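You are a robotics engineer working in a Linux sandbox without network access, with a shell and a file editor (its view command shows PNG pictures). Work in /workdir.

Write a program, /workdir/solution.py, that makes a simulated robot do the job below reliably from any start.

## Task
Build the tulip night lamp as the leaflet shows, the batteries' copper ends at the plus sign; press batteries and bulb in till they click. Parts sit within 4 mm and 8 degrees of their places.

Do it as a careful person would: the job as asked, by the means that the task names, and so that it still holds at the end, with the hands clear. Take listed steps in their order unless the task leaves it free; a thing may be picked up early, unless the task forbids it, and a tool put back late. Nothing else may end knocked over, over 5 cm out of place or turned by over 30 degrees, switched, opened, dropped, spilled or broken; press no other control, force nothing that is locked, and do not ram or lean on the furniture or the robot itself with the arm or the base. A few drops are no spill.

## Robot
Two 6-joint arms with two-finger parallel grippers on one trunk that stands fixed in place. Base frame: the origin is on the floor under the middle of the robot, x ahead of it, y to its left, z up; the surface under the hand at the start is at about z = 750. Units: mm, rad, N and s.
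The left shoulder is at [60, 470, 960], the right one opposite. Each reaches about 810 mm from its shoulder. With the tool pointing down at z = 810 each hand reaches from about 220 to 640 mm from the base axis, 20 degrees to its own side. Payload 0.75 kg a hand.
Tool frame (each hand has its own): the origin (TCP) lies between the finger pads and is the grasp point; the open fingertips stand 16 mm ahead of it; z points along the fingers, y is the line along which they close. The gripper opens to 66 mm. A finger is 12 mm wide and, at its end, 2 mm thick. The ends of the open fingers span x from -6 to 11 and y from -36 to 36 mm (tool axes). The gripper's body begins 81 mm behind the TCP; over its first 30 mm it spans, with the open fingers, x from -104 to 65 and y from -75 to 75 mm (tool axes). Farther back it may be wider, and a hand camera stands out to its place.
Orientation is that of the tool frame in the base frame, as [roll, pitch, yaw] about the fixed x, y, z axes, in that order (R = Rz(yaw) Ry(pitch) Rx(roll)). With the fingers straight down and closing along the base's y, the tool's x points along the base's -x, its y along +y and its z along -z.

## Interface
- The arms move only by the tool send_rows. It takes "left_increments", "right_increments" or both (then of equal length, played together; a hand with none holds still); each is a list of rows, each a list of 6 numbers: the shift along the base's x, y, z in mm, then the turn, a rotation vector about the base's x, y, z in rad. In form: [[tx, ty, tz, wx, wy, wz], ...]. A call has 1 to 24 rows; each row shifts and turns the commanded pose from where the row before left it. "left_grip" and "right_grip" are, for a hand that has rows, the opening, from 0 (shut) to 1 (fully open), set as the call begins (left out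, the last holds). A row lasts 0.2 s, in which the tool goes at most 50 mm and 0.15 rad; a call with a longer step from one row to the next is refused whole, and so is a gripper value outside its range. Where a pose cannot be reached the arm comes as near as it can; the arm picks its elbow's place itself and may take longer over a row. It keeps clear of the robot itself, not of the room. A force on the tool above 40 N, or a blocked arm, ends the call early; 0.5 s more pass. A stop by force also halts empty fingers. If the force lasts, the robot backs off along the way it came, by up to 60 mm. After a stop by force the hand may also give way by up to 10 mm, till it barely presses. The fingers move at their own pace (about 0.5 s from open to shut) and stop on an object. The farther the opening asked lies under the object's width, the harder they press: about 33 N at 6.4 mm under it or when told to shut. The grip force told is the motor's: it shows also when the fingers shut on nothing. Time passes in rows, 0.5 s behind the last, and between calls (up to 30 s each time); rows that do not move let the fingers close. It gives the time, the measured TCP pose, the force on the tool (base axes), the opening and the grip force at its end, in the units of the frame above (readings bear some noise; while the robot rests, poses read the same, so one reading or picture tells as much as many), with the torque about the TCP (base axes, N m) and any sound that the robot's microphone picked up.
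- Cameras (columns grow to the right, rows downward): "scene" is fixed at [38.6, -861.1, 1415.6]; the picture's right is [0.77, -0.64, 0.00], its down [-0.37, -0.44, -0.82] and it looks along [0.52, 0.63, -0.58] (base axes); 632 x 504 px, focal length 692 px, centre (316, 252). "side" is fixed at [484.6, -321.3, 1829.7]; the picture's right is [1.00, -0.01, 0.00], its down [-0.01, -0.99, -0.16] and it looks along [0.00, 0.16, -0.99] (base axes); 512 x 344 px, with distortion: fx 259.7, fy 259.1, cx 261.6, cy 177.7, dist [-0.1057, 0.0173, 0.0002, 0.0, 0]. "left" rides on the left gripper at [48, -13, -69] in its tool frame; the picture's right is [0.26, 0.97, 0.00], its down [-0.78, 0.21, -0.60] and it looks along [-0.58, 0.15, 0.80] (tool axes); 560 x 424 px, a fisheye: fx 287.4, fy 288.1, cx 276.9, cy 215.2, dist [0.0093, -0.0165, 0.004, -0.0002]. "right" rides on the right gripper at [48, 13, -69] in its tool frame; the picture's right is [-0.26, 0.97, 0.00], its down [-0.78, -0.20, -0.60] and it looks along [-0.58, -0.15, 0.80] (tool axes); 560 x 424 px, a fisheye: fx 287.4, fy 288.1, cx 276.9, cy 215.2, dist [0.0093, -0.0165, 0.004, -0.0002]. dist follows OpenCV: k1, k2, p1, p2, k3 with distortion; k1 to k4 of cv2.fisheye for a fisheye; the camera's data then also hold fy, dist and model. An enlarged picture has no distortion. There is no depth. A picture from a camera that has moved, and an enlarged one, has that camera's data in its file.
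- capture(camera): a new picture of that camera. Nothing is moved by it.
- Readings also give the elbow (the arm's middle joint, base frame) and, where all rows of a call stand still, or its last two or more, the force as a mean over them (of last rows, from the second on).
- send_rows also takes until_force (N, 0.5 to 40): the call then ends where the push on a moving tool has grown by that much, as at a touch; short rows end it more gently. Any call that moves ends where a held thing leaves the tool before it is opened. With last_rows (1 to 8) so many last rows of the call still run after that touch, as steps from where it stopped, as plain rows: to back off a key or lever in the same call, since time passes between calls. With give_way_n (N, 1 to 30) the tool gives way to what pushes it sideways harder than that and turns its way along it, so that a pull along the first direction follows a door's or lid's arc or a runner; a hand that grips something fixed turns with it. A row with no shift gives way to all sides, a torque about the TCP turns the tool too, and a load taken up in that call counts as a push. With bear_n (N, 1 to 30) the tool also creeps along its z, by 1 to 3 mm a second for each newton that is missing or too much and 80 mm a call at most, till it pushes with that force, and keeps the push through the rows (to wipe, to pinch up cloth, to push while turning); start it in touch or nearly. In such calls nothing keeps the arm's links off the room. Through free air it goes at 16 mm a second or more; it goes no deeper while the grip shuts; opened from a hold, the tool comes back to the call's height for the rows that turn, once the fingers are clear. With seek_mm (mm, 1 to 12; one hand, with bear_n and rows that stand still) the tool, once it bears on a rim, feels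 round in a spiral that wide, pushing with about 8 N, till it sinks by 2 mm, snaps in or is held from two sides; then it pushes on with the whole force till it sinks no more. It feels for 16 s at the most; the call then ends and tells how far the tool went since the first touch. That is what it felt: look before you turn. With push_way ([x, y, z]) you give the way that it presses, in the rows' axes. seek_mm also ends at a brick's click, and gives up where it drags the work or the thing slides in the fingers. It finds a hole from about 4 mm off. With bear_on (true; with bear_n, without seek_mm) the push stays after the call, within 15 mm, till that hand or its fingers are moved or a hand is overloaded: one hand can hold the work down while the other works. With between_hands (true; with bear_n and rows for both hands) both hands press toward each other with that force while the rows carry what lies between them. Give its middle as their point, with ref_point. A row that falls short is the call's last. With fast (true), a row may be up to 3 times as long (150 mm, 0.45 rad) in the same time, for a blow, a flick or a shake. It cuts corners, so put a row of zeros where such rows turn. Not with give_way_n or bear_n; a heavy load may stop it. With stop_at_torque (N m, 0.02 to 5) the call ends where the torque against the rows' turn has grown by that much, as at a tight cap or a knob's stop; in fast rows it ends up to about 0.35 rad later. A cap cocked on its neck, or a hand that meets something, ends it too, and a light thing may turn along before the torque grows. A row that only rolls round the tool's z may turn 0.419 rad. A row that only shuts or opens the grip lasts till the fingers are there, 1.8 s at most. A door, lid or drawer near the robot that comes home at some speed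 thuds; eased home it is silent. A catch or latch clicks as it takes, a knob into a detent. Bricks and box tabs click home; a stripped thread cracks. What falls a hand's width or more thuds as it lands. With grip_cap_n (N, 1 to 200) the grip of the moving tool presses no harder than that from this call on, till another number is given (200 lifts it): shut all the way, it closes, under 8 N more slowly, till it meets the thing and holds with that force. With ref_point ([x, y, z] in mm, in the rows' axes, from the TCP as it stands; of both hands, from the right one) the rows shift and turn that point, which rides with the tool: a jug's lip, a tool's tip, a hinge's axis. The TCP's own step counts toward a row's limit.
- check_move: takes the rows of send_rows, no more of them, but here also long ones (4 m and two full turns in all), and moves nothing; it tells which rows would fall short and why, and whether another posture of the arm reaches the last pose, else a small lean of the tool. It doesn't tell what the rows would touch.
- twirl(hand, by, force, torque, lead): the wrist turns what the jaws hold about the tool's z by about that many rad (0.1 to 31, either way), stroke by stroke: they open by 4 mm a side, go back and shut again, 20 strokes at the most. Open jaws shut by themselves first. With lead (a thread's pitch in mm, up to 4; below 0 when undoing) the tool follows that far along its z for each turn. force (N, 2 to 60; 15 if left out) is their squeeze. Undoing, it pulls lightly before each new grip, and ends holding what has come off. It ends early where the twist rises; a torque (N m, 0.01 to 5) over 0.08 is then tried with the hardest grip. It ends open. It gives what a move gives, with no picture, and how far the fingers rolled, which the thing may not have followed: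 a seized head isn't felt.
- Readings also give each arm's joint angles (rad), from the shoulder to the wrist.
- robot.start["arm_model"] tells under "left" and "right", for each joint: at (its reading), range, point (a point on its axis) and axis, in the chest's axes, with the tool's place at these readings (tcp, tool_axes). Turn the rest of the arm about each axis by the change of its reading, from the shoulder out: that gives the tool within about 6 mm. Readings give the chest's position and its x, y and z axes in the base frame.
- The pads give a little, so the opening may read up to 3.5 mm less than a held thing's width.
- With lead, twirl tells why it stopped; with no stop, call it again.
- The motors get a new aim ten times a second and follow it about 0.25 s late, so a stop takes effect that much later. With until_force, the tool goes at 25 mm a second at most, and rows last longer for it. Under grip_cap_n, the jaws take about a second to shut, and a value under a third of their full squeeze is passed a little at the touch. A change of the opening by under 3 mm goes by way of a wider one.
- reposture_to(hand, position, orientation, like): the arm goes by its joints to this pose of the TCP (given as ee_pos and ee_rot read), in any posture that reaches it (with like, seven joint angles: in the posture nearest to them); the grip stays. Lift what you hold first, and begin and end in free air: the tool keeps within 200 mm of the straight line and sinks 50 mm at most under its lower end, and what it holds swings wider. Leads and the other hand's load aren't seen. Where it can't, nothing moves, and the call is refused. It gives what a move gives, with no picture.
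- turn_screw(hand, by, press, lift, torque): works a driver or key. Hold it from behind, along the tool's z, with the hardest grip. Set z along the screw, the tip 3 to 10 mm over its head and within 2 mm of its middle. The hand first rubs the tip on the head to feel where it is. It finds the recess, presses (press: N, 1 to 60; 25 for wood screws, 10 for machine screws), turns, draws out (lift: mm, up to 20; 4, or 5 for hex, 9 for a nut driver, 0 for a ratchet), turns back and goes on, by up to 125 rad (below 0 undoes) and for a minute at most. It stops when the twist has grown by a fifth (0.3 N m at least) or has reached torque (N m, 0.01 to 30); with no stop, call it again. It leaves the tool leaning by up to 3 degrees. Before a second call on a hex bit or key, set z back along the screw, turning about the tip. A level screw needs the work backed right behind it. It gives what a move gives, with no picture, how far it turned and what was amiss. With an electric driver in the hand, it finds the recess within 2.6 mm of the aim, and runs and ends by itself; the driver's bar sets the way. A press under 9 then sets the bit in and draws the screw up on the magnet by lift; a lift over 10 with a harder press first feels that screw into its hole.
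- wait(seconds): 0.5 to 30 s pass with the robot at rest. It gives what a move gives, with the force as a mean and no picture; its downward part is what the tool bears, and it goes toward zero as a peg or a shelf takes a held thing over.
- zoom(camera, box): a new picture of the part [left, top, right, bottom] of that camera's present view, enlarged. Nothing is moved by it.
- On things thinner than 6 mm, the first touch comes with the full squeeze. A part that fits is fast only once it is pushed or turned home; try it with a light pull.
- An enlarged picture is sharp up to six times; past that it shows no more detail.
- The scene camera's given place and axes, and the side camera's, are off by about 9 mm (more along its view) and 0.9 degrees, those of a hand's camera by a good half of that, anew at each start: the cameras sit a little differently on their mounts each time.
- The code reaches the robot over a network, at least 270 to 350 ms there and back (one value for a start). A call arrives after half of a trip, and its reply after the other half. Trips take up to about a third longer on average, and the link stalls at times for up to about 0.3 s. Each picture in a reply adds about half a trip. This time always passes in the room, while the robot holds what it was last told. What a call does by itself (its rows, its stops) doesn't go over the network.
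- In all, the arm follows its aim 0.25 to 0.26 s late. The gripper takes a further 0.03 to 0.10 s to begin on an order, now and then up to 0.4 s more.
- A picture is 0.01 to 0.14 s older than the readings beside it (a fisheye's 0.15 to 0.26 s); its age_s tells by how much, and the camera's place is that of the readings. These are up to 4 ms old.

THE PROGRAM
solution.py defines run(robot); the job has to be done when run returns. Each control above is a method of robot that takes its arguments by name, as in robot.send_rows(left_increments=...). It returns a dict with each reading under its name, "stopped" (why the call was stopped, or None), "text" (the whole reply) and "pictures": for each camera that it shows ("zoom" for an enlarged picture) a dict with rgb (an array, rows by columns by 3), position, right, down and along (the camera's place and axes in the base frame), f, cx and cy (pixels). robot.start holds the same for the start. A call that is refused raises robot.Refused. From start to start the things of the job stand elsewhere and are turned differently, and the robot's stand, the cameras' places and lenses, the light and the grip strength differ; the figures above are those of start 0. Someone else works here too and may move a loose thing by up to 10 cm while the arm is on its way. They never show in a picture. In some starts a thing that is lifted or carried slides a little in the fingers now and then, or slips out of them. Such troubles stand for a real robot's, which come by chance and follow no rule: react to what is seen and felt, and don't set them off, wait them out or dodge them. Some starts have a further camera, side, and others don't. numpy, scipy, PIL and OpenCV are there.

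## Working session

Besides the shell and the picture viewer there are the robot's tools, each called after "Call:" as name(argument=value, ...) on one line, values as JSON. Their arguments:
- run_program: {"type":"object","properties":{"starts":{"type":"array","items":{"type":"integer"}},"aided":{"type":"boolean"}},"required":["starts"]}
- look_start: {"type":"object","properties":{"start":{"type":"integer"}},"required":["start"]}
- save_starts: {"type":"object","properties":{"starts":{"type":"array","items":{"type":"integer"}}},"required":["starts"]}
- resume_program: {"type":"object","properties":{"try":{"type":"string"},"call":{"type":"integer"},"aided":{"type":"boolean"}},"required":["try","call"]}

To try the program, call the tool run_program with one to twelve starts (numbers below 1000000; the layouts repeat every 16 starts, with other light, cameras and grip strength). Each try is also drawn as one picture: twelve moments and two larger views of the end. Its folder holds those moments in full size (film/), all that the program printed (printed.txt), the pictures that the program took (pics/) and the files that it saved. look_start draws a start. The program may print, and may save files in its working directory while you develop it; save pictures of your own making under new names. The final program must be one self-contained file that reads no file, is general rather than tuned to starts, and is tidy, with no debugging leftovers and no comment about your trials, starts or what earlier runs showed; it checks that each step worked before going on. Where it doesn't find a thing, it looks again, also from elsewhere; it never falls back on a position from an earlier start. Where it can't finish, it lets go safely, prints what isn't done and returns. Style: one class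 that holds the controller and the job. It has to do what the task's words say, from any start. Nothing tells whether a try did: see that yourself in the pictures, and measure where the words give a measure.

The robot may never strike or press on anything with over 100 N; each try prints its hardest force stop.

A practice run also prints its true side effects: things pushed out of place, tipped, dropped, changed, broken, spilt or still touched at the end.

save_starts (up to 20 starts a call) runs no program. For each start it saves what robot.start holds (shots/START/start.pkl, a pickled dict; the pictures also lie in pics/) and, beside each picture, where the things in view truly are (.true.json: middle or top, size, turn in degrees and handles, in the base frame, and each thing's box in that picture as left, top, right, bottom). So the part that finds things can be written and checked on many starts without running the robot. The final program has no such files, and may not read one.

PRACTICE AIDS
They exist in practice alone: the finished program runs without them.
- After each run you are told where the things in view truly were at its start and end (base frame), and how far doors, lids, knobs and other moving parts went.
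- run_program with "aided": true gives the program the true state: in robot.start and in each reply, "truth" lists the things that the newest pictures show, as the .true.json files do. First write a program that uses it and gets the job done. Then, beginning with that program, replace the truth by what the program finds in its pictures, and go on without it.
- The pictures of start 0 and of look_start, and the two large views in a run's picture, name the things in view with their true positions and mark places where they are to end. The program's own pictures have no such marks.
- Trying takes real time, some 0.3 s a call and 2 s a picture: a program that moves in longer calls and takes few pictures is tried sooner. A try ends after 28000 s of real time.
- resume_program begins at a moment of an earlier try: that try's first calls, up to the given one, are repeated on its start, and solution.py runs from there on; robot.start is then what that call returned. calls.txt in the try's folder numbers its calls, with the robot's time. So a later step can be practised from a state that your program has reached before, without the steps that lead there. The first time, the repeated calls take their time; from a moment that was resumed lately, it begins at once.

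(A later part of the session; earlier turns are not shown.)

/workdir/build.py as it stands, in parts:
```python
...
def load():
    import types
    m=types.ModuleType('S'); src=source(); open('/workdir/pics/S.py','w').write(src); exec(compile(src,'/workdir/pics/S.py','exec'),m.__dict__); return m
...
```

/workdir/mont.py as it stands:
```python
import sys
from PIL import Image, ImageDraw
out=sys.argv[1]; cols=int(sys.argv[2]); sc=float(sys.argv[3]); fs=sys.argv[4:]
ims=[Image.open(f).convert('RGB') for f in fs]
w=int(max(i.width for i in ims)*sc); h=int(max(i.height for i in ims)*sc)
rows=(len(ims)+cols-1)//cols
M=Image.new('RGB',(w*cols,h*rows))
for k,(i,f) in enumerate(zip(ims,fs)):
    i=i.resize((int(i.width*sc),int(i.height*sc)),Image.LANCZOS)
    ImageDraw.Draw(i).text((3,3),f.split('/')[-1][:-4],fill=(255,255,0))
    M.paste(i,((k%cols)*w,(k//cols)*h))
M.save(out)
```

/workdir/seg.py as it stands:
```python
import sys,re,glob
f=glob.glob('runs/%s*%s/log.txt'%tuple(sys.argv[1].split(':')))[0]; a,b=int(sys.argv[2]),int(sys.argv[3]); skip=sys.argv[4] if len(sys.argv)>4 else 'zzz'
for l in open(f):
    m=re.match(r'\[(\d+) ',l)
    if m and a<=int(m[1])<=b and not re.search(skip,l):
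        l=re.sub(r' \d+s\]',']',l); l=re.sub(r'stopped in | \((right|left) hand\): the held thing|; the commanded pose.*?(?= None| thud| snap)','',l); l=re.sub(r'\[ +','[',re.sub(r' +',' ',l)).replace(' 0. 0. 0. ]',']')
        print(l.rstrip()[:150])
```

```bash
cd /workdir && python3 seg.py 027:87 470 484 | cut -c1-135; echo; python3 seg.py 027:94 484 504 | cut -c1-135; echo; python3 seg.py 027:84 524 540 | cut -c1-135;echo; python3 seg.py 027:95 460 484 | cut -c1-135
```

```text
[470] mv r [-0.8 2.7 -4.7] -> [497.4 -146. 980.5] F [2.2 1.7 2.6] gap 24.4 g1.4
[471] mv r [-1.8 2.2 -7.2] -> [495.5 -142.9 972.2] F [3.9 1.1 2.2] gap 24.4 g1.7
[472] mv r [0.1 -1. -5.] -> [495.5 -143. 967.2] F [2.6 1.3 3.5] gap 24.4 g1.6
[473] mv r [0.1 -0.9 -5.] -> [495.3 -142.9 962.2] F [3.8 3.3 4.6] gap 24.4 g2.3
[474] mv r [0.3 -1. -5.] -> [495.2 -143.4 957.3] F [5.3 3.4 4.9] gap 24.3 g1.9
[475] ! right row 2 left the tool None F [-1.3 -0.4 -0.6]
[475] mv r [0.4 -0.5 -5.] -> [494.2 -144.8 950.3] F [-1.3 -0.4 -0.6] gap 23.8 g0.6
[476] mv r [0.8 0.8 -3.1] -> [494.6 -144.6 950.4] F [-3.2 -1.1 -0.7] gap 24.1 g0.6
[477] mv r [0.8 0.7 -3.1] -> [495.1 -143.8 950.5] F [-4.2 -3.7 0.3] gap 24.1 g0.1
[478] mv r [0.4 -0.2 -3.2] -> [496.6 -143.1 950.1] F [-3.3 -2.2 0.8] gap 24.1 g0.8
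[479] mv r [-0.7 -0.7 -2.9] -> [496.6 -143.3 945.8] F [5.6 2. 9.3] gap 23.9 g0.6
[479] sunk 0.6
[480] mv r [1.1 0.9 7.8 0.5 -0.7 0.1] -> [496.3 -143.6 946.1] F [-4.9 -3.6 -1.5] gap 23.9 g0.5
[481] fit track dome 0.85 moved [-0.5 -0.4 -0.3 -0. 0. 0. ] vs [0.1 -7.4 0.2]
[481] fit slid ring 0.49 moved [12.9 11.7 3.3 36.5 -0.6 2.1] vs [12. -7.1 -2.1]
[481] seated False 1.89 0.88 False
[482] ! right None thud F [-4.5 -2.4 -0.9]
[482] mv r [0. 0. 0. 0. 0. 0.] -> [497.1 -143. 947.4] F [-4.5 -2.4 -0.9] gap 39.1 g0.1
[483] mv r [0.3 -0.7 51.2 0.4 -0.9 -0.1] -> [498.1 -143. 985.3] F [-2.1 -0.8 -3.8] gap 39.1 g0.2
[483] placed True
[483] === install ring

[484] mv r [141.7 -81.7 159.5 -8.2 -5.7 -87.6] -> [459.8 -38.1 1016.2] F [-5.6 -7.8 -2.9] gap 24.8 g1.9
[485] mv r [141.7 -81.7 159.5 -8.2 -5.7 -87.6] -> [489.6 -55.4 989.4] F [3.2 4.8 1.1] gap 24.8 g1.5
[486] fit track dome 0.91 moved [0.1 0.5 0. 0.2 0. -0. ] vs [-4.5 -0.6 0.2]
[486] fit slid ring 0.78 moved [0.7 -0.2 -0.2 0.3 0.2 -0.6] vs [-3. -0.9 1.4]
[487] mv r [-12.1 -3.1 3.3 4.9 3.1 3.6] -> [479.9 -59.4 993.3] F [4.5 5. 2.1] gap 24.8 g1.7
[488] mv r [-3.8 2.7 -9.] -> [476.3 -57.4 981.8] F [5. 5.4 1.1] gap 24.8 g1.9
[489] fit track dome 0.82 moved [-0.1 0. -0.1] vs [-4.6 -0.7 0.1]
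[489] fit held ring 0.76 moved [-0.3 0. -0. 0.2 -0.1 -0. ] vs [-3.2 -1.1 0.8]
[490] mv r [0. 0.7 -4.7] -> [475.4 -56.1 977.5] F [4. 4.4 1.6] gap 24.8 g1.7
[491] mv r [2.6 -2.1 7.8 -0.1 -0. -0.1] -> [478.7 -57.7 988.3] F [2.5 1.9 2.1] gap 24.8 g1.6
[492] mv r [-2.5 1. -11.8] -> [475.2 -57.4 974.6] F [4.9 4.9 1.6] gap 24.8 g1.6
[493] mv r [2.8 -0.7 10.7 0.1 -0.1 -0. ] -> [477.9 -58.5 990.5] F [1.9 3. 3. ] gap 24.8 g1.6
[494] mv r [-1.1 1.1 -11.] -> [476.5 -57.1 980.4] F [2.1 2.3 2.7] gap 24.8 g1.5
[495] mv r [-0.4 0.3 -6.] -> [476. -57.1 974.6] F [1.7 2. 1.9] gap 24.8 g1.8
[496] mv r [0.1 0.3 -4.8] -> [476.5 -56.3 972.8] F [1.8 1.1 2. ] gap 24.8 g1.5
[497] mv r [-0.5 -0.6 -5.6] -> [476. -57.3 965.9] F [3.3 1.6 2.9] gap 24.9 g1.1
[498] mv r [0.1 0.4 -5.2] -> [476.8 -56.6 964.1] F [1.7 0.6 5.6] gap 24.9 g1.5
[498] sunk 15.7
[499] mv r [0.9 0.2 5.3 0.3 -0.5 0.2] -> [476.8 -56.8 963.5] F [-3. -5. -0.4] gap 25.4 g2.2
[500] fit track dome 0.77 moved [-0.1 -0.1 0.1 -0.1 0. 0. ] vs [-5.7 -0.6 0.1]
[500] fit slid ring 0.62 moved [9.7 0.2 0.3 3.4 -31.4 -2.7] vs [1.7 -2.3 -2.2]
[500] seated True 18.73 32.49 False
[501] mv r [0. 0. 0. 0. 0. 0.] -> [476.3 -56.3 961.1] F [-0.3 -1.9 0.4] gap 38.8 g0.1
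[502] mv r [-0.7 0.8 63.2 1.8 -1. 0.1] -> [477.2 -54.7 1004.4] F [0.1 -0.1 -4.1] gap 38.8 g0.0
[502] placed True
[503] fit track dome 0.75 moved [-0.6 0.1 -0.1 0. -0. -0. ] vs [-4.3 -0.5 0. ]
[503] fit track ring 0.26 moved [0.2 0.1 3.6 2.4 0.6 -1. ] vs [-1.2 -2.1 -10. ]
[503] checked None 0.63 0.04

[524] mv r [-0.6 2.6 -4.8] -> [305.1 -132.8 982.5] F [0.3 -0.4 1.8] gap 24.2 g1.9
[525] fit track dome 0.94 moved [0.3 0.1 0.2 0.1 -0. 0. ] vs [11.5 3.3 0.5]
[525] fit held ring 0.88 moved [0. -0.1 0.1 -0.1 0. -0. ] vs [10.4 4.1 3.1]
[526] mv r [-0.3 0.2 -9.7] -> [304.8 -132.3 972.5] F [0.5 0.8 2.2] gap 24.2 g1.9
[527] mv r [-0.2 -0. -5.3] -> [305.3 -131.6 969.1] F [0.7 -0.2 3.4] gap 24.2 g1.5
[528] mv r [-0.7 -0.9 -5.7] -> [304.3 -132.4 963.5] F [0.1 0.8 3.9] gap 24.2 g0.9
[529] mv r [0.3 0. -5.8] -> [304.3 -132.6 959. ] F [1.2 0.2 4.8] gap 24.2 g1.7
[530] mv r [0.4 0.1 -4.3] -> [304.4 -132. 955.5] F [-1.3 -0.1 4.4] gap 24.2 g2.2
[531] mv r [0.3 -0.5 -4.7] -> [304.5 -131.6 953.1] F [-1.5 -0.8 7.8] gap 24.7 g4.3
[531] sunk 8.95
[532] mv r [-0.4 2. 6.4 0.5 -0.3 -0.2] -> [304.5 -131.6 952.9] F [-2.2 -3.6 2.4] gap 25.2 g4.8
[533] fit track dome 0.87 moved [0.4 0.3 0.] vs [11. 3.6 0.6]
[533] fit slid ring 0.69 moved [1.3 2.8 -2.7 -34.7 -13.8 -0.6] vs [8.8 10.8 -10.8]
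[533] seated True 7.02 36.7 False
[534] mv r [0. 0. 0. 0. 0. 0.] -> [304.2 -131.1 953. ] F [0.2 -0.9 1. ] gap 39.0 g0.0
[535] mv r [0.7 1.2 56.3 1.5 -1.1 0.1] -> [305.4 -128.8 993. ] F [-0.7 0.2 -2.8] gap 38.8 g0.1
[535] placed True
[535] === install ring
[537] fit find ring 0.22 moved [-2.4 6.7 16.1 0.9 2.4 4.2] vs [7.7 5.8 3. ]
[540] fit find ring 0.47 moved [2.8 8.6 -0.5 -0.1 1.2 -6.6] vs [13.6 8.2 -13.7]

[460] fit track dome 0.80 moved [0.7 -0.2 0.4 0. -0.1 0. ] vs [3.1 -0.2 0.5]
[460] fit held ring 0.84 moved [-0.1 0.1 -0.2 0.2 -0.2 -0.3] vs [2. 0.1 1.6]
[461] mv r [-3.7 -8.1 -8.6 -4.6 -6.1 -0.9] -> [345.8 -154.8 992.1] F [1.9 2.2 2.8] gap 24.5 g1.6
[462] mv r [0.2 1.9 -7.5] -> [345.7 -154.3 987.2] F [1.3 -0.3 2.5] gap 24.7 g1.9
[463] fit track dome 0.84 moved [-0.1 -0.1 -0.1 0. -0. -0. ] vs [3. -0.4 0.5]
[463] fit held ring 0.84 moved [-0.2 0. -0.2 -0.5 0.5 0.2] vs [1.8 -0.2 1.5]
[464] mv r [0.2 1.2 -10.4] -> [346.1 -151.9 977.9] F [0.5 1.1 3.3] gap 24.7 g1.6
[465] mv r [0.5 -1.8 5.9 1. 0.5 0.1] -> [348.3 -153.2 981.8] F [1.5 0.9 2.3] gap 24.7 g1.6
[466] mv r [0.2 -2.8 1.4 -0.6 -0.6 -0.2] -> [347.8 -156.2 981.5] F [2.7 1.4 3. ] gap 24.3 g2.1
[467] mv r [-1.7 2.9 -3.9] -> [345.1 -154. 978.4] F [1.7 2.1 2.3] gap 24.3 g1.3
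[468] mv r [0.5 1.2 -2.9] -> [345.3 -153.3 977.9] F [-0.1 -0.9 2.4] gap 24.3 g1.6
[469] mv r [0.2 0.5 -5.7] -> [345.7 -151.3 972.7] F [1.2 0.4 2. ] gap 24.3 g1.5
[470] mv r [-0.2 -1.4 -5.8] -> [345.2 -151.9 967.2] F [0.8 0.3 4. ] gap 24.6 g2.2
[471] mv r [0.3 -1. -5.9] -> [345.5 -152.4 962.5] F [-0.4 1. 5.7] gap 24.6 g2.0
[472] mv r [-0.1 -0.5 -4.4] -> [345.2 -152.5 958.3] F [1. 2.1 6.4] gap 25.0 g3.4
[473] mv r [0.2 -0.5 -4.4] -> [345.6 -152.4 956.3] F [-0.7 -0.1 7.1] gap 25.5 g7.8
[473] sunk 8.87
[474] mv r [-0.1 3.9 4.6 0.5 -0.4 -0.3] -> [345.6 -152.2 956.1] F [-3.1 -4. 4.5] gap 25.6 g8.3
[475] fit track dome 0.70 moved [0.1 1. -0.2 -0. 0. 0. ] vs [2.2 -0.4 0.2]
[475] fit held ring 0.70 moved [-2.5 0.3 2.2 -0. 7.3 1. ] vs [1.3 0.4 -3.1]
[475] seated True 11.38 6.67 False
[476] mv r [0. 0. 0. 0. 0. 0.] -> [345.5 -151.3 954.1] F [-1.6 -1.8 0.6] gap 39.4 g0.1
[477] mv r [0.7 0.9 57. 1.4 -1.3 0. ] -> [346.5 -150.4 994.6] F [0. -0.2 -3.7] gap 39.4 g0.0
[477] placed True
[478] fit track dome 0.73 moved [-0.3 -0. 0.1 0. -0. 0. ] vs [2.9 -0.4 0.4]
[478] fit track ring 0.64 moved [-0.7 -0.3 11.4 -1.2 12.7 5.1] vs [2.3 -0.2 -3.5]
[478] checked True 11.26 12.74
[480] fit find ring 0.94 moved [-0.1 0.8 5.7 3.2 8.9 -0.8] vs [3.2 0.1 1.1]
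[482] fit track ring 0.83 moved [-0.4 -0. 0.1 0.3 -0.7 0.1] vs [2.7 0. 1.4]
[482] push home
[483] mv r [20.4 -10.8 -33.4 20.5 11.6 -81.8] -> [349.4 -154.4 1001.8] F [0.6 0.3 3.1] gap 19.8 g0.1
[484] fit track dome 0.92 moved [-0.1 0.3 0.1 0. 0. -0. ] vs [2.8 -0.1 0.5]
```

```bash
cd /workdir && python3 seg.py 027:87 484 631 'mv' | grep -v "fit detect ring 0.[0-5]" | cut -c1-130 | head -40; python3 - <<'E'
import pickle
for r,n in (('027_start88',563),('027_start94',505),('027_start84',537),('027_start81',583),('027_start87',492),('027_start90',255)):
    V=pickle.load(open(f'runs/{r}/views.pkl','rb')); v=min(V,key=lambda v:abs(v['n']-n))
    print(r,v['n'],[{k:x for k,x in t.items() if k in('centre','yaw','tilt','size')} for t in v['truth'] if ('ring' if '90' not in r else 'deck') in t['name']])
E
python3 mont.py pics/m.png 4 1 runs/027_start88/f563*detect* runs/027_start94/f505* runs/027_start94/f511* runs/027_start84/f537* runs/027_start84/f540* runs/027_start81/f583* runs/027_start87/f481*ring* runs/027_start90/f255*
```

```text
[485] fit find ring 0.30 moved [-12.6 -11.2 -11.7 -1.7 0. -0.6] vs [-68.4 -219.5 167.7]
[487] fit detect ring 0.61 moved [4.6 -5.1 4.3 0.9 0.4 -39.4] vs [0.4 -12.5 9.5]
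[489] fit find ring 0.15 moved [-8.7 -13.5 -1.3 0.4 0.7 2.4] vs [-64.8 -222.1 178.2]
[491] fit detect ring 0.60 moved [6.5 -0.3 1.4 2.1 0.2 -38.1] vs [2.3 -10.8 6.4]
[499] fit detect ring 0.61 moved [4.7 -12.7 2.3 -0.6 0.1 -1.7] vs [-331.5 -734.4 7.7]
[518] fit detect ring 0.75 moved [6.2 -4.1 2.6 0.6 -0.2 -49.9] vs [-1.2 -5.8 7.8]
[520] fit find ring 0.67 moved [1.4 -2.3 -2.5 -0.4 -0.1 -3.7] vs [-0. -7.8 5.3]
[523] fit track ring 0.71 moved [2.8 0.2 -5.2 1.4 0.5 -2.4] vs [2.7 -7.6 0.1]
[523] plan ring [557.9 64.4 748.9] left cost 11.3 via [292.5 33.9 758. ] lean 30 gap 47
[526] fit track ring 0.74 moved [-0. 0.6 1.5 -0.2 -3. 2.1] vs [2.4 -7.1 1.4]
[531] ! left row 2 left the tool None F [1.9 0.6 -0.6]
[532] ! left row 2 left the tool None F [2.5 -0.9 0.4]
[534] fit held ring 0.70 moved [0.5 -1.8 0.6 -2.7 -0.2 -1.7] vs [2.1 -6.2 1. ]
[534] picked True
[537] fit held ring 0.70 moved [-0.7 0. -0.3 0.2 1.6 -0.4] vs [3.2 -3.3 1.1]
[544] sunk 1.4
[545] fit held ring 0.50 moved [-0.2 -0.1 0.6 0.2 -5.7 0.1] vs [1.5 -2.9 1.2]
[545] seated True 2.45 0.57 False
[547] placed True
[549] fit find ring 0.56 moved [-1.6 -1.3 -2.8 0.7 4.1 1.4] vs [1.4 -4.1 -0.1]
[551] fit detect ring 0.60 moved [0.8 -21.8 2.6 -5.7 1.9 -178.3] vs [1.7 -4.2 -0. ]
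[553] fit find ring 0.48 moved [-0.8 -1.4 -3.2 -0.3 0.6 0.8] vs [1.7 -4.2 -0.6]
[555] fit detect ring 0.64 moved [3. -21.6 5.9 0.9 0.7 176.8] vs [3.9 -4.3 3.2]
[575] fit detect ring 0.74 moved [1.1 -14. -14.6 -0.6 -0. -178.1] vs [4. 4.8 -17.3]
[577] fit find ring 0.70 moved [0.7 -7. 13.3 0.7 4. 0.3] vs [5.3 -2.3 -4. ]
[579] fit track ring 0.56 moved [-0.7 -1.6 5.1 -0.6 -7.7 -1.2] vs [3.5 -3.9 1.1]
[579] plan ring [296.1 33.1 757.8] right cost 0.9 final lean 15 gap 39
[582] fit track ring 0.42 moved [-1. 0.1 0.2 -3. -1. -0.6] vs [2.4 -3.3 1. ]
[583] picked False
[585] fit find ring 0.52 moved [-0.5 0.9 -2.2 -4.4 5.5 2.5] vs [3.6 -2.3 -1.5]
[589] fit find ring 0.50 moved [-0.9 0.8 -2.5 -4.3 5.7 2.6] vs [3.2 -2.5 -1.8]
[594] fit detect ring 0.75 moved [1.2 -13.9 -14.4 -0.6 -0. -178. ] vs [4.1 3.8 -17.2]
[596] fit find ring 0.65 moved [-1.2 -6.9 16.1 -0.7 4.4 -0.3] vs [3.5 -3. -1.2]
[598] fit track ring 0.53 moved [-0.1 -1.6 2.7 -5.5 -5.6 0.3] vs [2.6 -3.9 1. ]
[600] fit detect ring 0.63 moved [1. -21.5 -1.2 -1. -3.3 -177.4] vs [1.4 0.6 -4.2]
[603] fit detect ring 0.74 moved [1.1 -13.5 -14.2 -0.6 0. -178.1] vs [4. 4.1 -16.9]
[605] fit find ring 0.68 moved [3.4 -6. 11.2 -0.8 0.3 -0.1] vs [7.4 -1.8 -5.8]
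[607] fit track ring 0.51 moved [-4.5 -2. 4.6 -2.2 1.5 0.5] vs [3.1 -3.5 -1.4]
[609] fit detect ring 0.60 moved [3.3 -23.3 2.6 0. 1.1 -178.6] vs [1.2 -3.2 -0.1]
[612] fit detect ring 0.74 moved [0.5 -13.5 -14.2 -0.6 -0. -178.2] vs [3.4 3.4 -17. ]
027_start88 563 [{'centre': [620.0, -160.0, 766.0], 'size': [44.0, 35.0, 15.0], 'yaw': 76.0, 'tilt': 143}]
027_start94 505 [{'centre': [477.0, -55.0, 950.0], 'size': [44.0, 35.0, 15.0], 'yaw': -100.0, 'tilt': 27}]
027_start84 537 [{'centre': [294.0, -130.0, 950.0], 'size': [44.0, 35.0, 15.0], 'yaw': -175.0, 'tilt': 37}]
027_start81 583 [{'centre': [482.0, -55.0, 949.0], 'size': [44.0, 35.0, 15.0], 'yaw': -167.0, 'tilt': 39}]
027_start87 491 [{'centre': [551.0, 69.0, 757.0], 'size': [44.0, 35.0, 15.0], 'yaw': 131.0, 'tilt': 180}]
027_start90 255 [{'centre': [518.0, -327.0, 788.0], 'size': [112.0, 112.0, 25.0], 'yaw': 115.0, 'tilt': 19}]
```

View /workdir/pics/m.png

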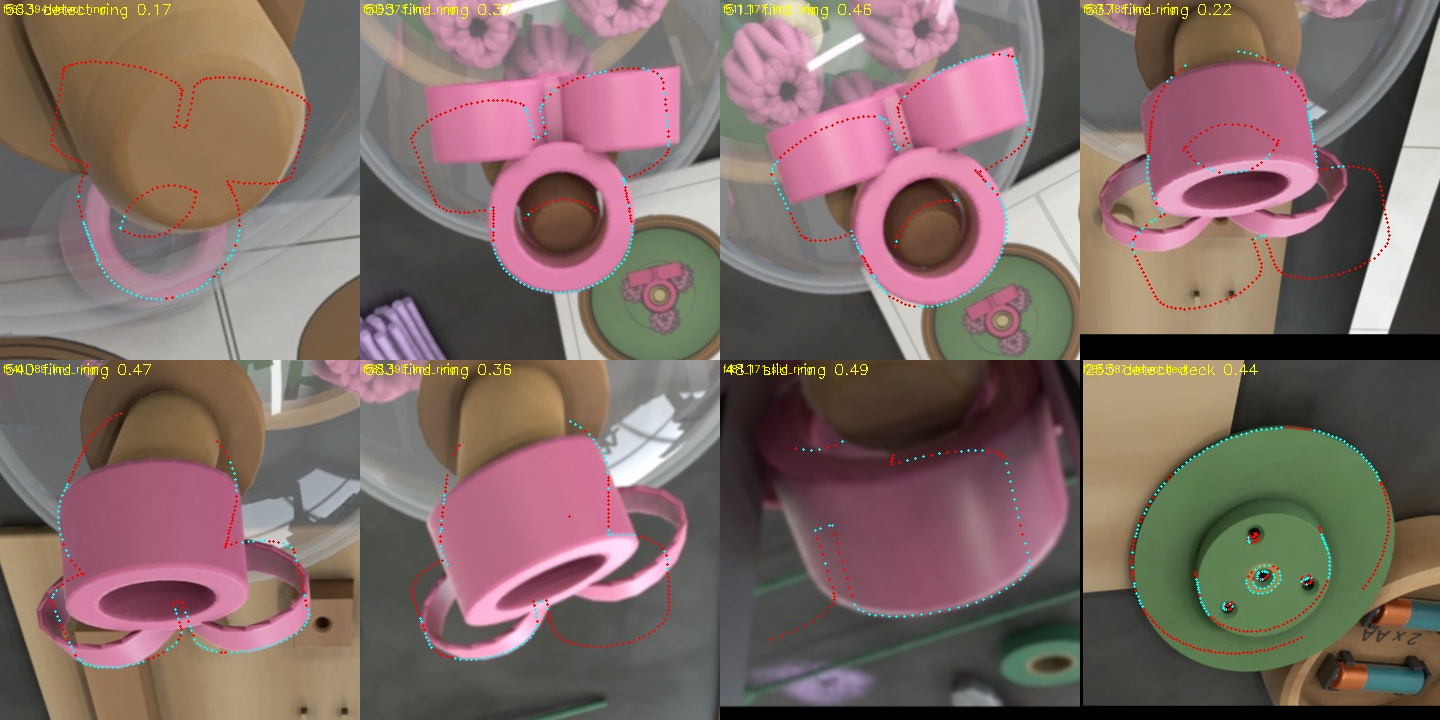

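```bash
cd /workdir && wc -l src/*.py && cat src/a_base.py src/b_solid.py
```

```text
  163 src/a_base.py
  134 src/b_solid.py
  137 src/c_parts.py
  299 src/d_vision.py
  162 src/e_reach.py
  905 src/f_job.py
    8 src/g_run.py
 1808 total
"""Builds the tulip night lamp: batteries, deck, bulb, tulips, dome and bow ring go onto the foot.

Each hand first calibrates its joints and camera on things of known shape. Every part is then found by
its colour, posed by fitting its outline, gripped, measured again in the hand and steered to its place.
Lengths are in mm, angles in rad, and poses are 4 x 4 matrices in the base frame.
"""
from functools import lru_cache
from itertools import product
from types import SimpleNamespace as Record

import cv2
import numpy as np
from numpy.linalg import inv, norm
from scipy.linalg import block_diag
from scipy.ndimage import distance_transform_edt
from scipy.optimize import least_squares
from scipy.spatial import ConvexHull
from scipy.spatial.transform import Rotation

# ---------------------------------------------------------------- poses

X, Y, Z = np.eye(3)
DOWN = np.diag([-1., 1., -1.])
TABLE = 750.


def unit(v):
    return v / (norm(v, axis=-1, keepdims=True) + 1e-12)


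def rot(vector):
    return cv2.Rodrigues(np.asarray(vector, float))[0]


def rotvec(R):
    return Rotation.from_matrix(R).as_rotvec()


def pose(R=np.eye(3), p=(0, 0, 0)):
    T = np.eye(4)
    T[:3, :3], T[:3, 3] = R, p
    return T


def apply(T, points):
    return np.asarray(points, float) @ T[:3, :3].T + T[:3, 3]


def shifted(T, by):
    return T + pose(np.eye(3), by) - np.eye(4)


def swung(T, point, by):
    """The pose turned about a point by a rotation vector."""
    return pose(rot(by), point) @ shifted(T, -point)


def twist(x):
    """The pose of six numbers: a shift and a rotation vector."""
    return pose(rot(x[3:]), x[:3])


def untwist(T):
    return np.r_[T[:3, 3], rotvec(T[:3, :3])]


def step_between(A, B):
    """The shift and the turn, in the base's axes, that take one pose to the other."""
    return np.r_[B[:3, 3] - A[:3, 3], rotvec(B[:3, :3] @ A[:3, :3].T)]


def between(A, B, share):
    step = step_between(A, B) * share
    return pose(rot(step[3:]) @ A[:3, :3], A[:3, 3] + step[:3])


def spin(by):
    return pose(rot(Z * by))


def spins(count, period=2 * np.pi):
    return [spin(period * k / count) for k in range(count)]


def frame(z, x=X):
    """The rotation with that z axis whose x axis is nearest to x."""
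    z = unit(np.asarray(z, float))
    y = np.cross(z, x)
    y = unit(y if norm(y) > 1e-6 else np.cross(z, Y + Z / 2))
    return np.stack([np.cross(y, z), y, z], 1)


def angle(a, b):
    return np.arccos(np.clip(unit(a) @ unit(b), -1, 1))


def yaw_of(T):
    return np.arctan2(T[1, 0], T[0, 0])


def wrap(a, period=2 * np.pi):
    return (a + period / 2) % period - period / 2


# ---------------------------------------------------------------- the arms

SHOULDERS = {'right': np.array([60., -470., 960.]), 'left': np.array([60., 470., 960.])}
JOINT_SIGNS = {'right': np.ones(6), 'left': np.array([-1, 1, 1, -1, 1, -1])}
UPPER_ARM, FOREARM, HAND, REACH = np.array([59.55, 0., 300.]), 300., 199.7, 600.
FLANGE = np.array([[0., 0., 1.], [0., 1., 0.], [-1., 0., 0.]])
LOWEST = np.array([-1.9, -1.2, .3, -2.7, .2, -2.95])
HIGHEST = np.array([1.9, 1.15, 2.85, 2.7, 2.1, 2.95])
STIFFNESS = np.array([150, 270, 220, 45, 135, 45]) * 1000.


def chain(shoulder, q):
    """The tool's pose at the joint angles q, with each joint's axis and a point on it."""
    waist = rot(Z * q[0])
    elbow = shoulder + waist @ rot(Y * q[1]) @ UPPER_ARM
    forearm = waist @ rot(Y * (q[1] + q[2] - np.pi / 2))
    wrist = elbow + forearm[:, 0] * FOREARM
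    rolled = forearm @ rot(X * q[3])
    flange = rolled @ rot(Y * q[4]) @ rot(X * q[5])
    axes = np.array([Z, waist[:, 1], waist[:, 1], forearm[:, 0], rolled[:, 1], flange[:, 0]])
    points = np.array([shoulder, shoulder, elbow, wrist, wrist, wrist])
    return pose(flange @ FLANGE, wrist + flange[:, 0] * HAND), axes, points


def forward(shoulder, q):
    return chain(shoulder, q)[0]


def jacobian(shoulder, q, point=None):
    """How a point that rides with the tool, and the tool's axes, move with each joint."""
    T, axes, points = chain(shoulder, q)
    return np.vstack([np.cross(axes, (T[:3, 3] if point is None else point) - points).T, axes.T])


def inverse(shoulder, T):
    """The joint angles for a tool pose, or for many, elbow up; one out of reach gives an almost straight arm."""
    x, y, z = np.moveaxis(T[..., :3, 3] - HAND * T[..., :3, 2] - shoulder, -1, 0)
    upper = norm(UPPER_ARM)
    d = np.clip(np.sqrt(x * x + y * y + z * z), 30, REACH)
    rise = np.arctan2(z, np.hypot(x, y))
    at_shoulder = np.arccos((upper ** 2 + d * d - FOREARM ** 2) / (2 * upper * d))
    at_wrist = np.arccos((FOREARM ** 2 + d * d - upper ** 2) / (2 * FOREARM * d))
    q0 = np.arctan2(y, x)
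    q1 = np.pi / 2 - rise - at_shoulder - np.arctan2(UPPER_ARM[0], UPPER_ARM[2])
    q2 = np.pi / 2 - q1 - rise + at_wrist
    forearm = Rotation.from_euler('ZY', np.stack([q0, at_wrist - rise], -1)).as_matrix()
    M = np.swapaxes(forearm, -1, -2) @ T[..., :3, :3] @ FLANGE.T
    return np.stack([q0, q1, q2, np.arctan2(M[..., 1, 0], -M[..., 2, 0]), np.arccos(np.clip(M[..., 0, 0], -1, 1)),
                     np.arctan2(M[..., 0, 1], M[..., 0, 2])], -1)


def joints_read(hand, reply):
    """The joint angles that best agree with both the coarse joint readings and the finer pose reading."""
    q = np.delete(reply[hand + '_joint angles'], 2) * JOINT_SIGNS[hand]
    told = pose(Rotation.from_euler('xyz', reply[hand + '_ee_rot']).as_matrix(), reply[hand + '_ee_pos'])
    weights = 1 / np.array([.12, .12, .12, .002, .002, .002])
    system = np.vstack([jacobian(SHOULDERS[hand], q) * weights[:, None], np.eye(6) / .00053])
    miss = step_between(forward(SHOULDERS[hand], q), told)
    return q + np.linalg.lstsq(system, np.r_[miss * weights, np.zeros(6)], rcond=None)[0]

# ---------------------------------------------------------------- solids and their outlines

CELLS = 5


def piece(kind, outline, T, height=0., merges=False):
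    """A polygon [(a, b, colour of the side that follows)], anticlockwise, turned or drawn along z."""
    corners = np.array([p[:2] for p in outline], float)
    low, high = corners.min(0) - 1, corners.max(0) + 1
    filled = np.zeros((((high - low) * CELLS).astype(int) + 1)[::-1], np.uint8)
    cv2.fillPoly(filled, [np.round((corners - low) * CELLS * 16).astype(np.int32)], 1, shift=4)
    if kind == 'lathe':
        centre, radius = Z * (low[1] + high[1]) / 2, np.hypot(high[0], (high[1] - low[1]) / 2)
        filled[:, :CELLS] = filled[:, CELLS:CELLS + 1] * (low[0] == -1)
    else:
        centre, radius = np.r_[low + high, height] / 2, norm(np.r_[high - low, height]) / 2
    outer, inner = (cv2.distanceTransform(image, cv2.DIST_L2, 5) for image in (1 - filled, filled))
    sides = np.roll(corners, -1, 0) - corners
    return Record(kind=kind, corners=corners, colours=[p[2] for p in outline], T=T, back=inv(T), height=height,
                  merges=merges, grid=(outer - inner + filled) / CELLS, low=low, centre=apply(T, centre),
                  radius=radius, lengths=norm(sides, axis=1), along=unit(sides),
                  normals=unit(sides)[:, ::-1] * (1, -1))


def lathe(profile, T=np.eye(4), merges=False):
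    return piece('lathe', profile, T, merges=merges)


def prism(outline, colour, height, T=np.eye(4), merges=True):
    return piece('prism', [(a, b, colour) for a, b in outline], T, height, merges)


def box(low, high, colour, merges=True):
    (x0, y0, z0), (x1, y1, z1) = np.minimum(low, high), np.maximum(low, high)
    return prism([(x0, y0), (x1, y0), (x1, y1), (x0, y1)], colour, z1 - z0, pose(p=Z * z0), merges)


def distance(part, points):
    """How far points lie outside a piece; inside it, the figure is negative."""
    x, y, z = np.moveaxis(apply(part.back, points), -1, 0)
    a, b = (np.hypot(x, y), z) if part.kind == 'lathe' else (x, y)
    a, b = (a - part.low[0]) * CELLS, (b - part.low[1]) * CELLS
    i, j = np.clip(a, 0, part.grid.shape[1] - 1), np.clip(b, 0, part.grid.shape[0] - 1)
    d = part.grid[(j + .5).astype(int), (i + .5).astype(int)]
    beyond = np.hypot(a - i, b - j) / CELLS
    d = np.where(beyond > 0, np.hypot(d, beyond), d)
    if part.kind == 'lathe':
        return d
    over = abs(z - part.height / 2) - part.height / 2
    return np.where((d > 0) & (over > 0), np.hypot(d, over), np.maximum(d, over))


def pierced(part, points, rays, steps, among):
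    """Which of the rays from the points enter a piece."""
    hit = among & (norm(np.cross(part.centre - points, rays), axis=1) < part.radius)
    hit[hit] = (distance(part, points[hit, None] + rays[hit, None] * steps[:, None]) < -.09).any(1)
    return hit


def spread(a, b, step):
    n = max(1, int(round(norm(b - a) / step)))
    return a + (b - a) * ((np.arange(n) + .5) / n)[:, None]


def turned(v, a):
    return np.stack([v[..., 0] * np.cos(a), v[..., 0] * np.sin(a), v[..., 1] + 0 * a], -1)


def lathe_edges(part, eye, step):
    """Yields points, tangents, outward directions and the inner colour of the edges facing the eye."""
    for i, (r, z) in enumerate(part.corners):
        before, after = part.colours[i - 1], part.colours[i]
        if r > 0 and (before or after):
            n = max(16, int(2 * np.pi * r / step))
            a = np.arange(n) * 2 * np.pi / n
            points, tangents = turned(part.corners[i], a), turned(X[:2], a + np.pi / 2)
            rays = unit(eye - points)
            f0, f1 = ((turned(part.normals[k], a) * rays).sum(1) for k in (i - 1, i))
            convex = part.along[i - 1] @ part.normals[i] > 0
            crease = (f0 > .1) & (f1 > .1) & (before != after) & bool(before and after)
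            for keep, way, colour in (((f0 > 0) & (f1 <= 0) & convex | crease, part.along[i - 1], before),
                                      ((f1 > 0) & (f0 <= 0) & convex, -part.along[i], after)):
                if colour:
                    yield points[keep], tangents[keep], turned(way, a)[keep], colour
        nr, nz = part.normals[i]
        cosine = (nr * r - nz * (eye[2] - z)) / (nr * np.hypot(eye[0], eye[1]) + 1e-9)
        if after and nr > .05 and abs(cosine) < 1:
            flat = spread(part.corners[i], part.corners[i] + part.along[i] * part.lengths[i], step)
            for side in (-1, 1):
                a = np.full(len(flat), np.arctan2(eye[1], eye[0]) + side * np.arccos(cosine))
                yield turned(flat, a), turned(part.along[i], a), turned(part.normals[i], a), after


def prism_edges(part, eye, step):
    facing = ((eye[:2] - part.corners) * part.normals).sum(1) > 0
    caps = ((0., eye[2] < 0, -Z), (part.height, eye[2] > part.height, Z))
    for i, corner in enumerate(part.corners):
        a, along, out = np.r_[corner, 0], np.r_[part.along[i], 0], np.r_[part.normals[i], 0]
        lines = [(a + Z * z, a + Z * z + along * part.lengths[i], along, out if seen else normal)
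                 for z, seen, normal in caps if seen != facing[i]]
        if facing[i] != facing[i - 1] and part.height > 1:
            lines.append((a, a + Z * part.height, Z, -along if facing[i] else np.r_[part.along[i - 1], 0]))
        for start, end, tangent, way in lines if part.colours[i] else ():
            points = spread(start, end, step)
            yield points, np.tile(tangent, (len(points), 1)), np.tile(way, (len(points), 1)), part.colours[i]


def opaque(shape):
    return [part for part in shape.pieces if 'glass' not in part.colours]


def outline(shape, eye, others=()):
    """The edges of a shape that can be seen from the eye, past the others [(shape, its pose)]."""
    found, eye = [], np.linalg.solve(shape.squash, eye)
    for part in shape.pieces:
        trace = lathe_edges if part.kind == 'lathe' else prism_edges
        for points, tangents, ways, colour in trace(part, apply(part.back, eye), shape.step):
            R = part.T[:3, :3].T
            found.append((apply(part.T, points), tangents @ R, ways @ R, np.full(len(points), colour, 'U8'),
                          np.full(len(points), part.merges)))
    points, tangents, ways, colours, merges = (np.concatenate(column) for column in zip(*found))
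    rays = unit(eye - points)
    ways = unit(np.cross(rays, tangents)) * np.sign((np.cross(rays, tangents) * ways).sum(1))[:, None]
    steps = np.geomspace(.8, 2 * shape.radius, 32)
    keep = np.ones(len(points), bool)
    for part in shape.pieces:
        keep &= ~pierced(part, points + .1 * ways, rays, steps, keep)
        if part.merges:
            keep &= ~pierced(part, points + .5 * ways, -rays, steps - .8, merges & (colours == part.colours[1]))
    for other, T in others:
        for part in opaque(other):
            keep &= ~pierced(part, apply(inv(T), points), rays @ T[:3, :3], np.geomspace(1.5, 160, 64), keep)
    return (*(vectors[keep] @ shape.squash for vectors in (points, tangents, ways)), colours[keep])
```

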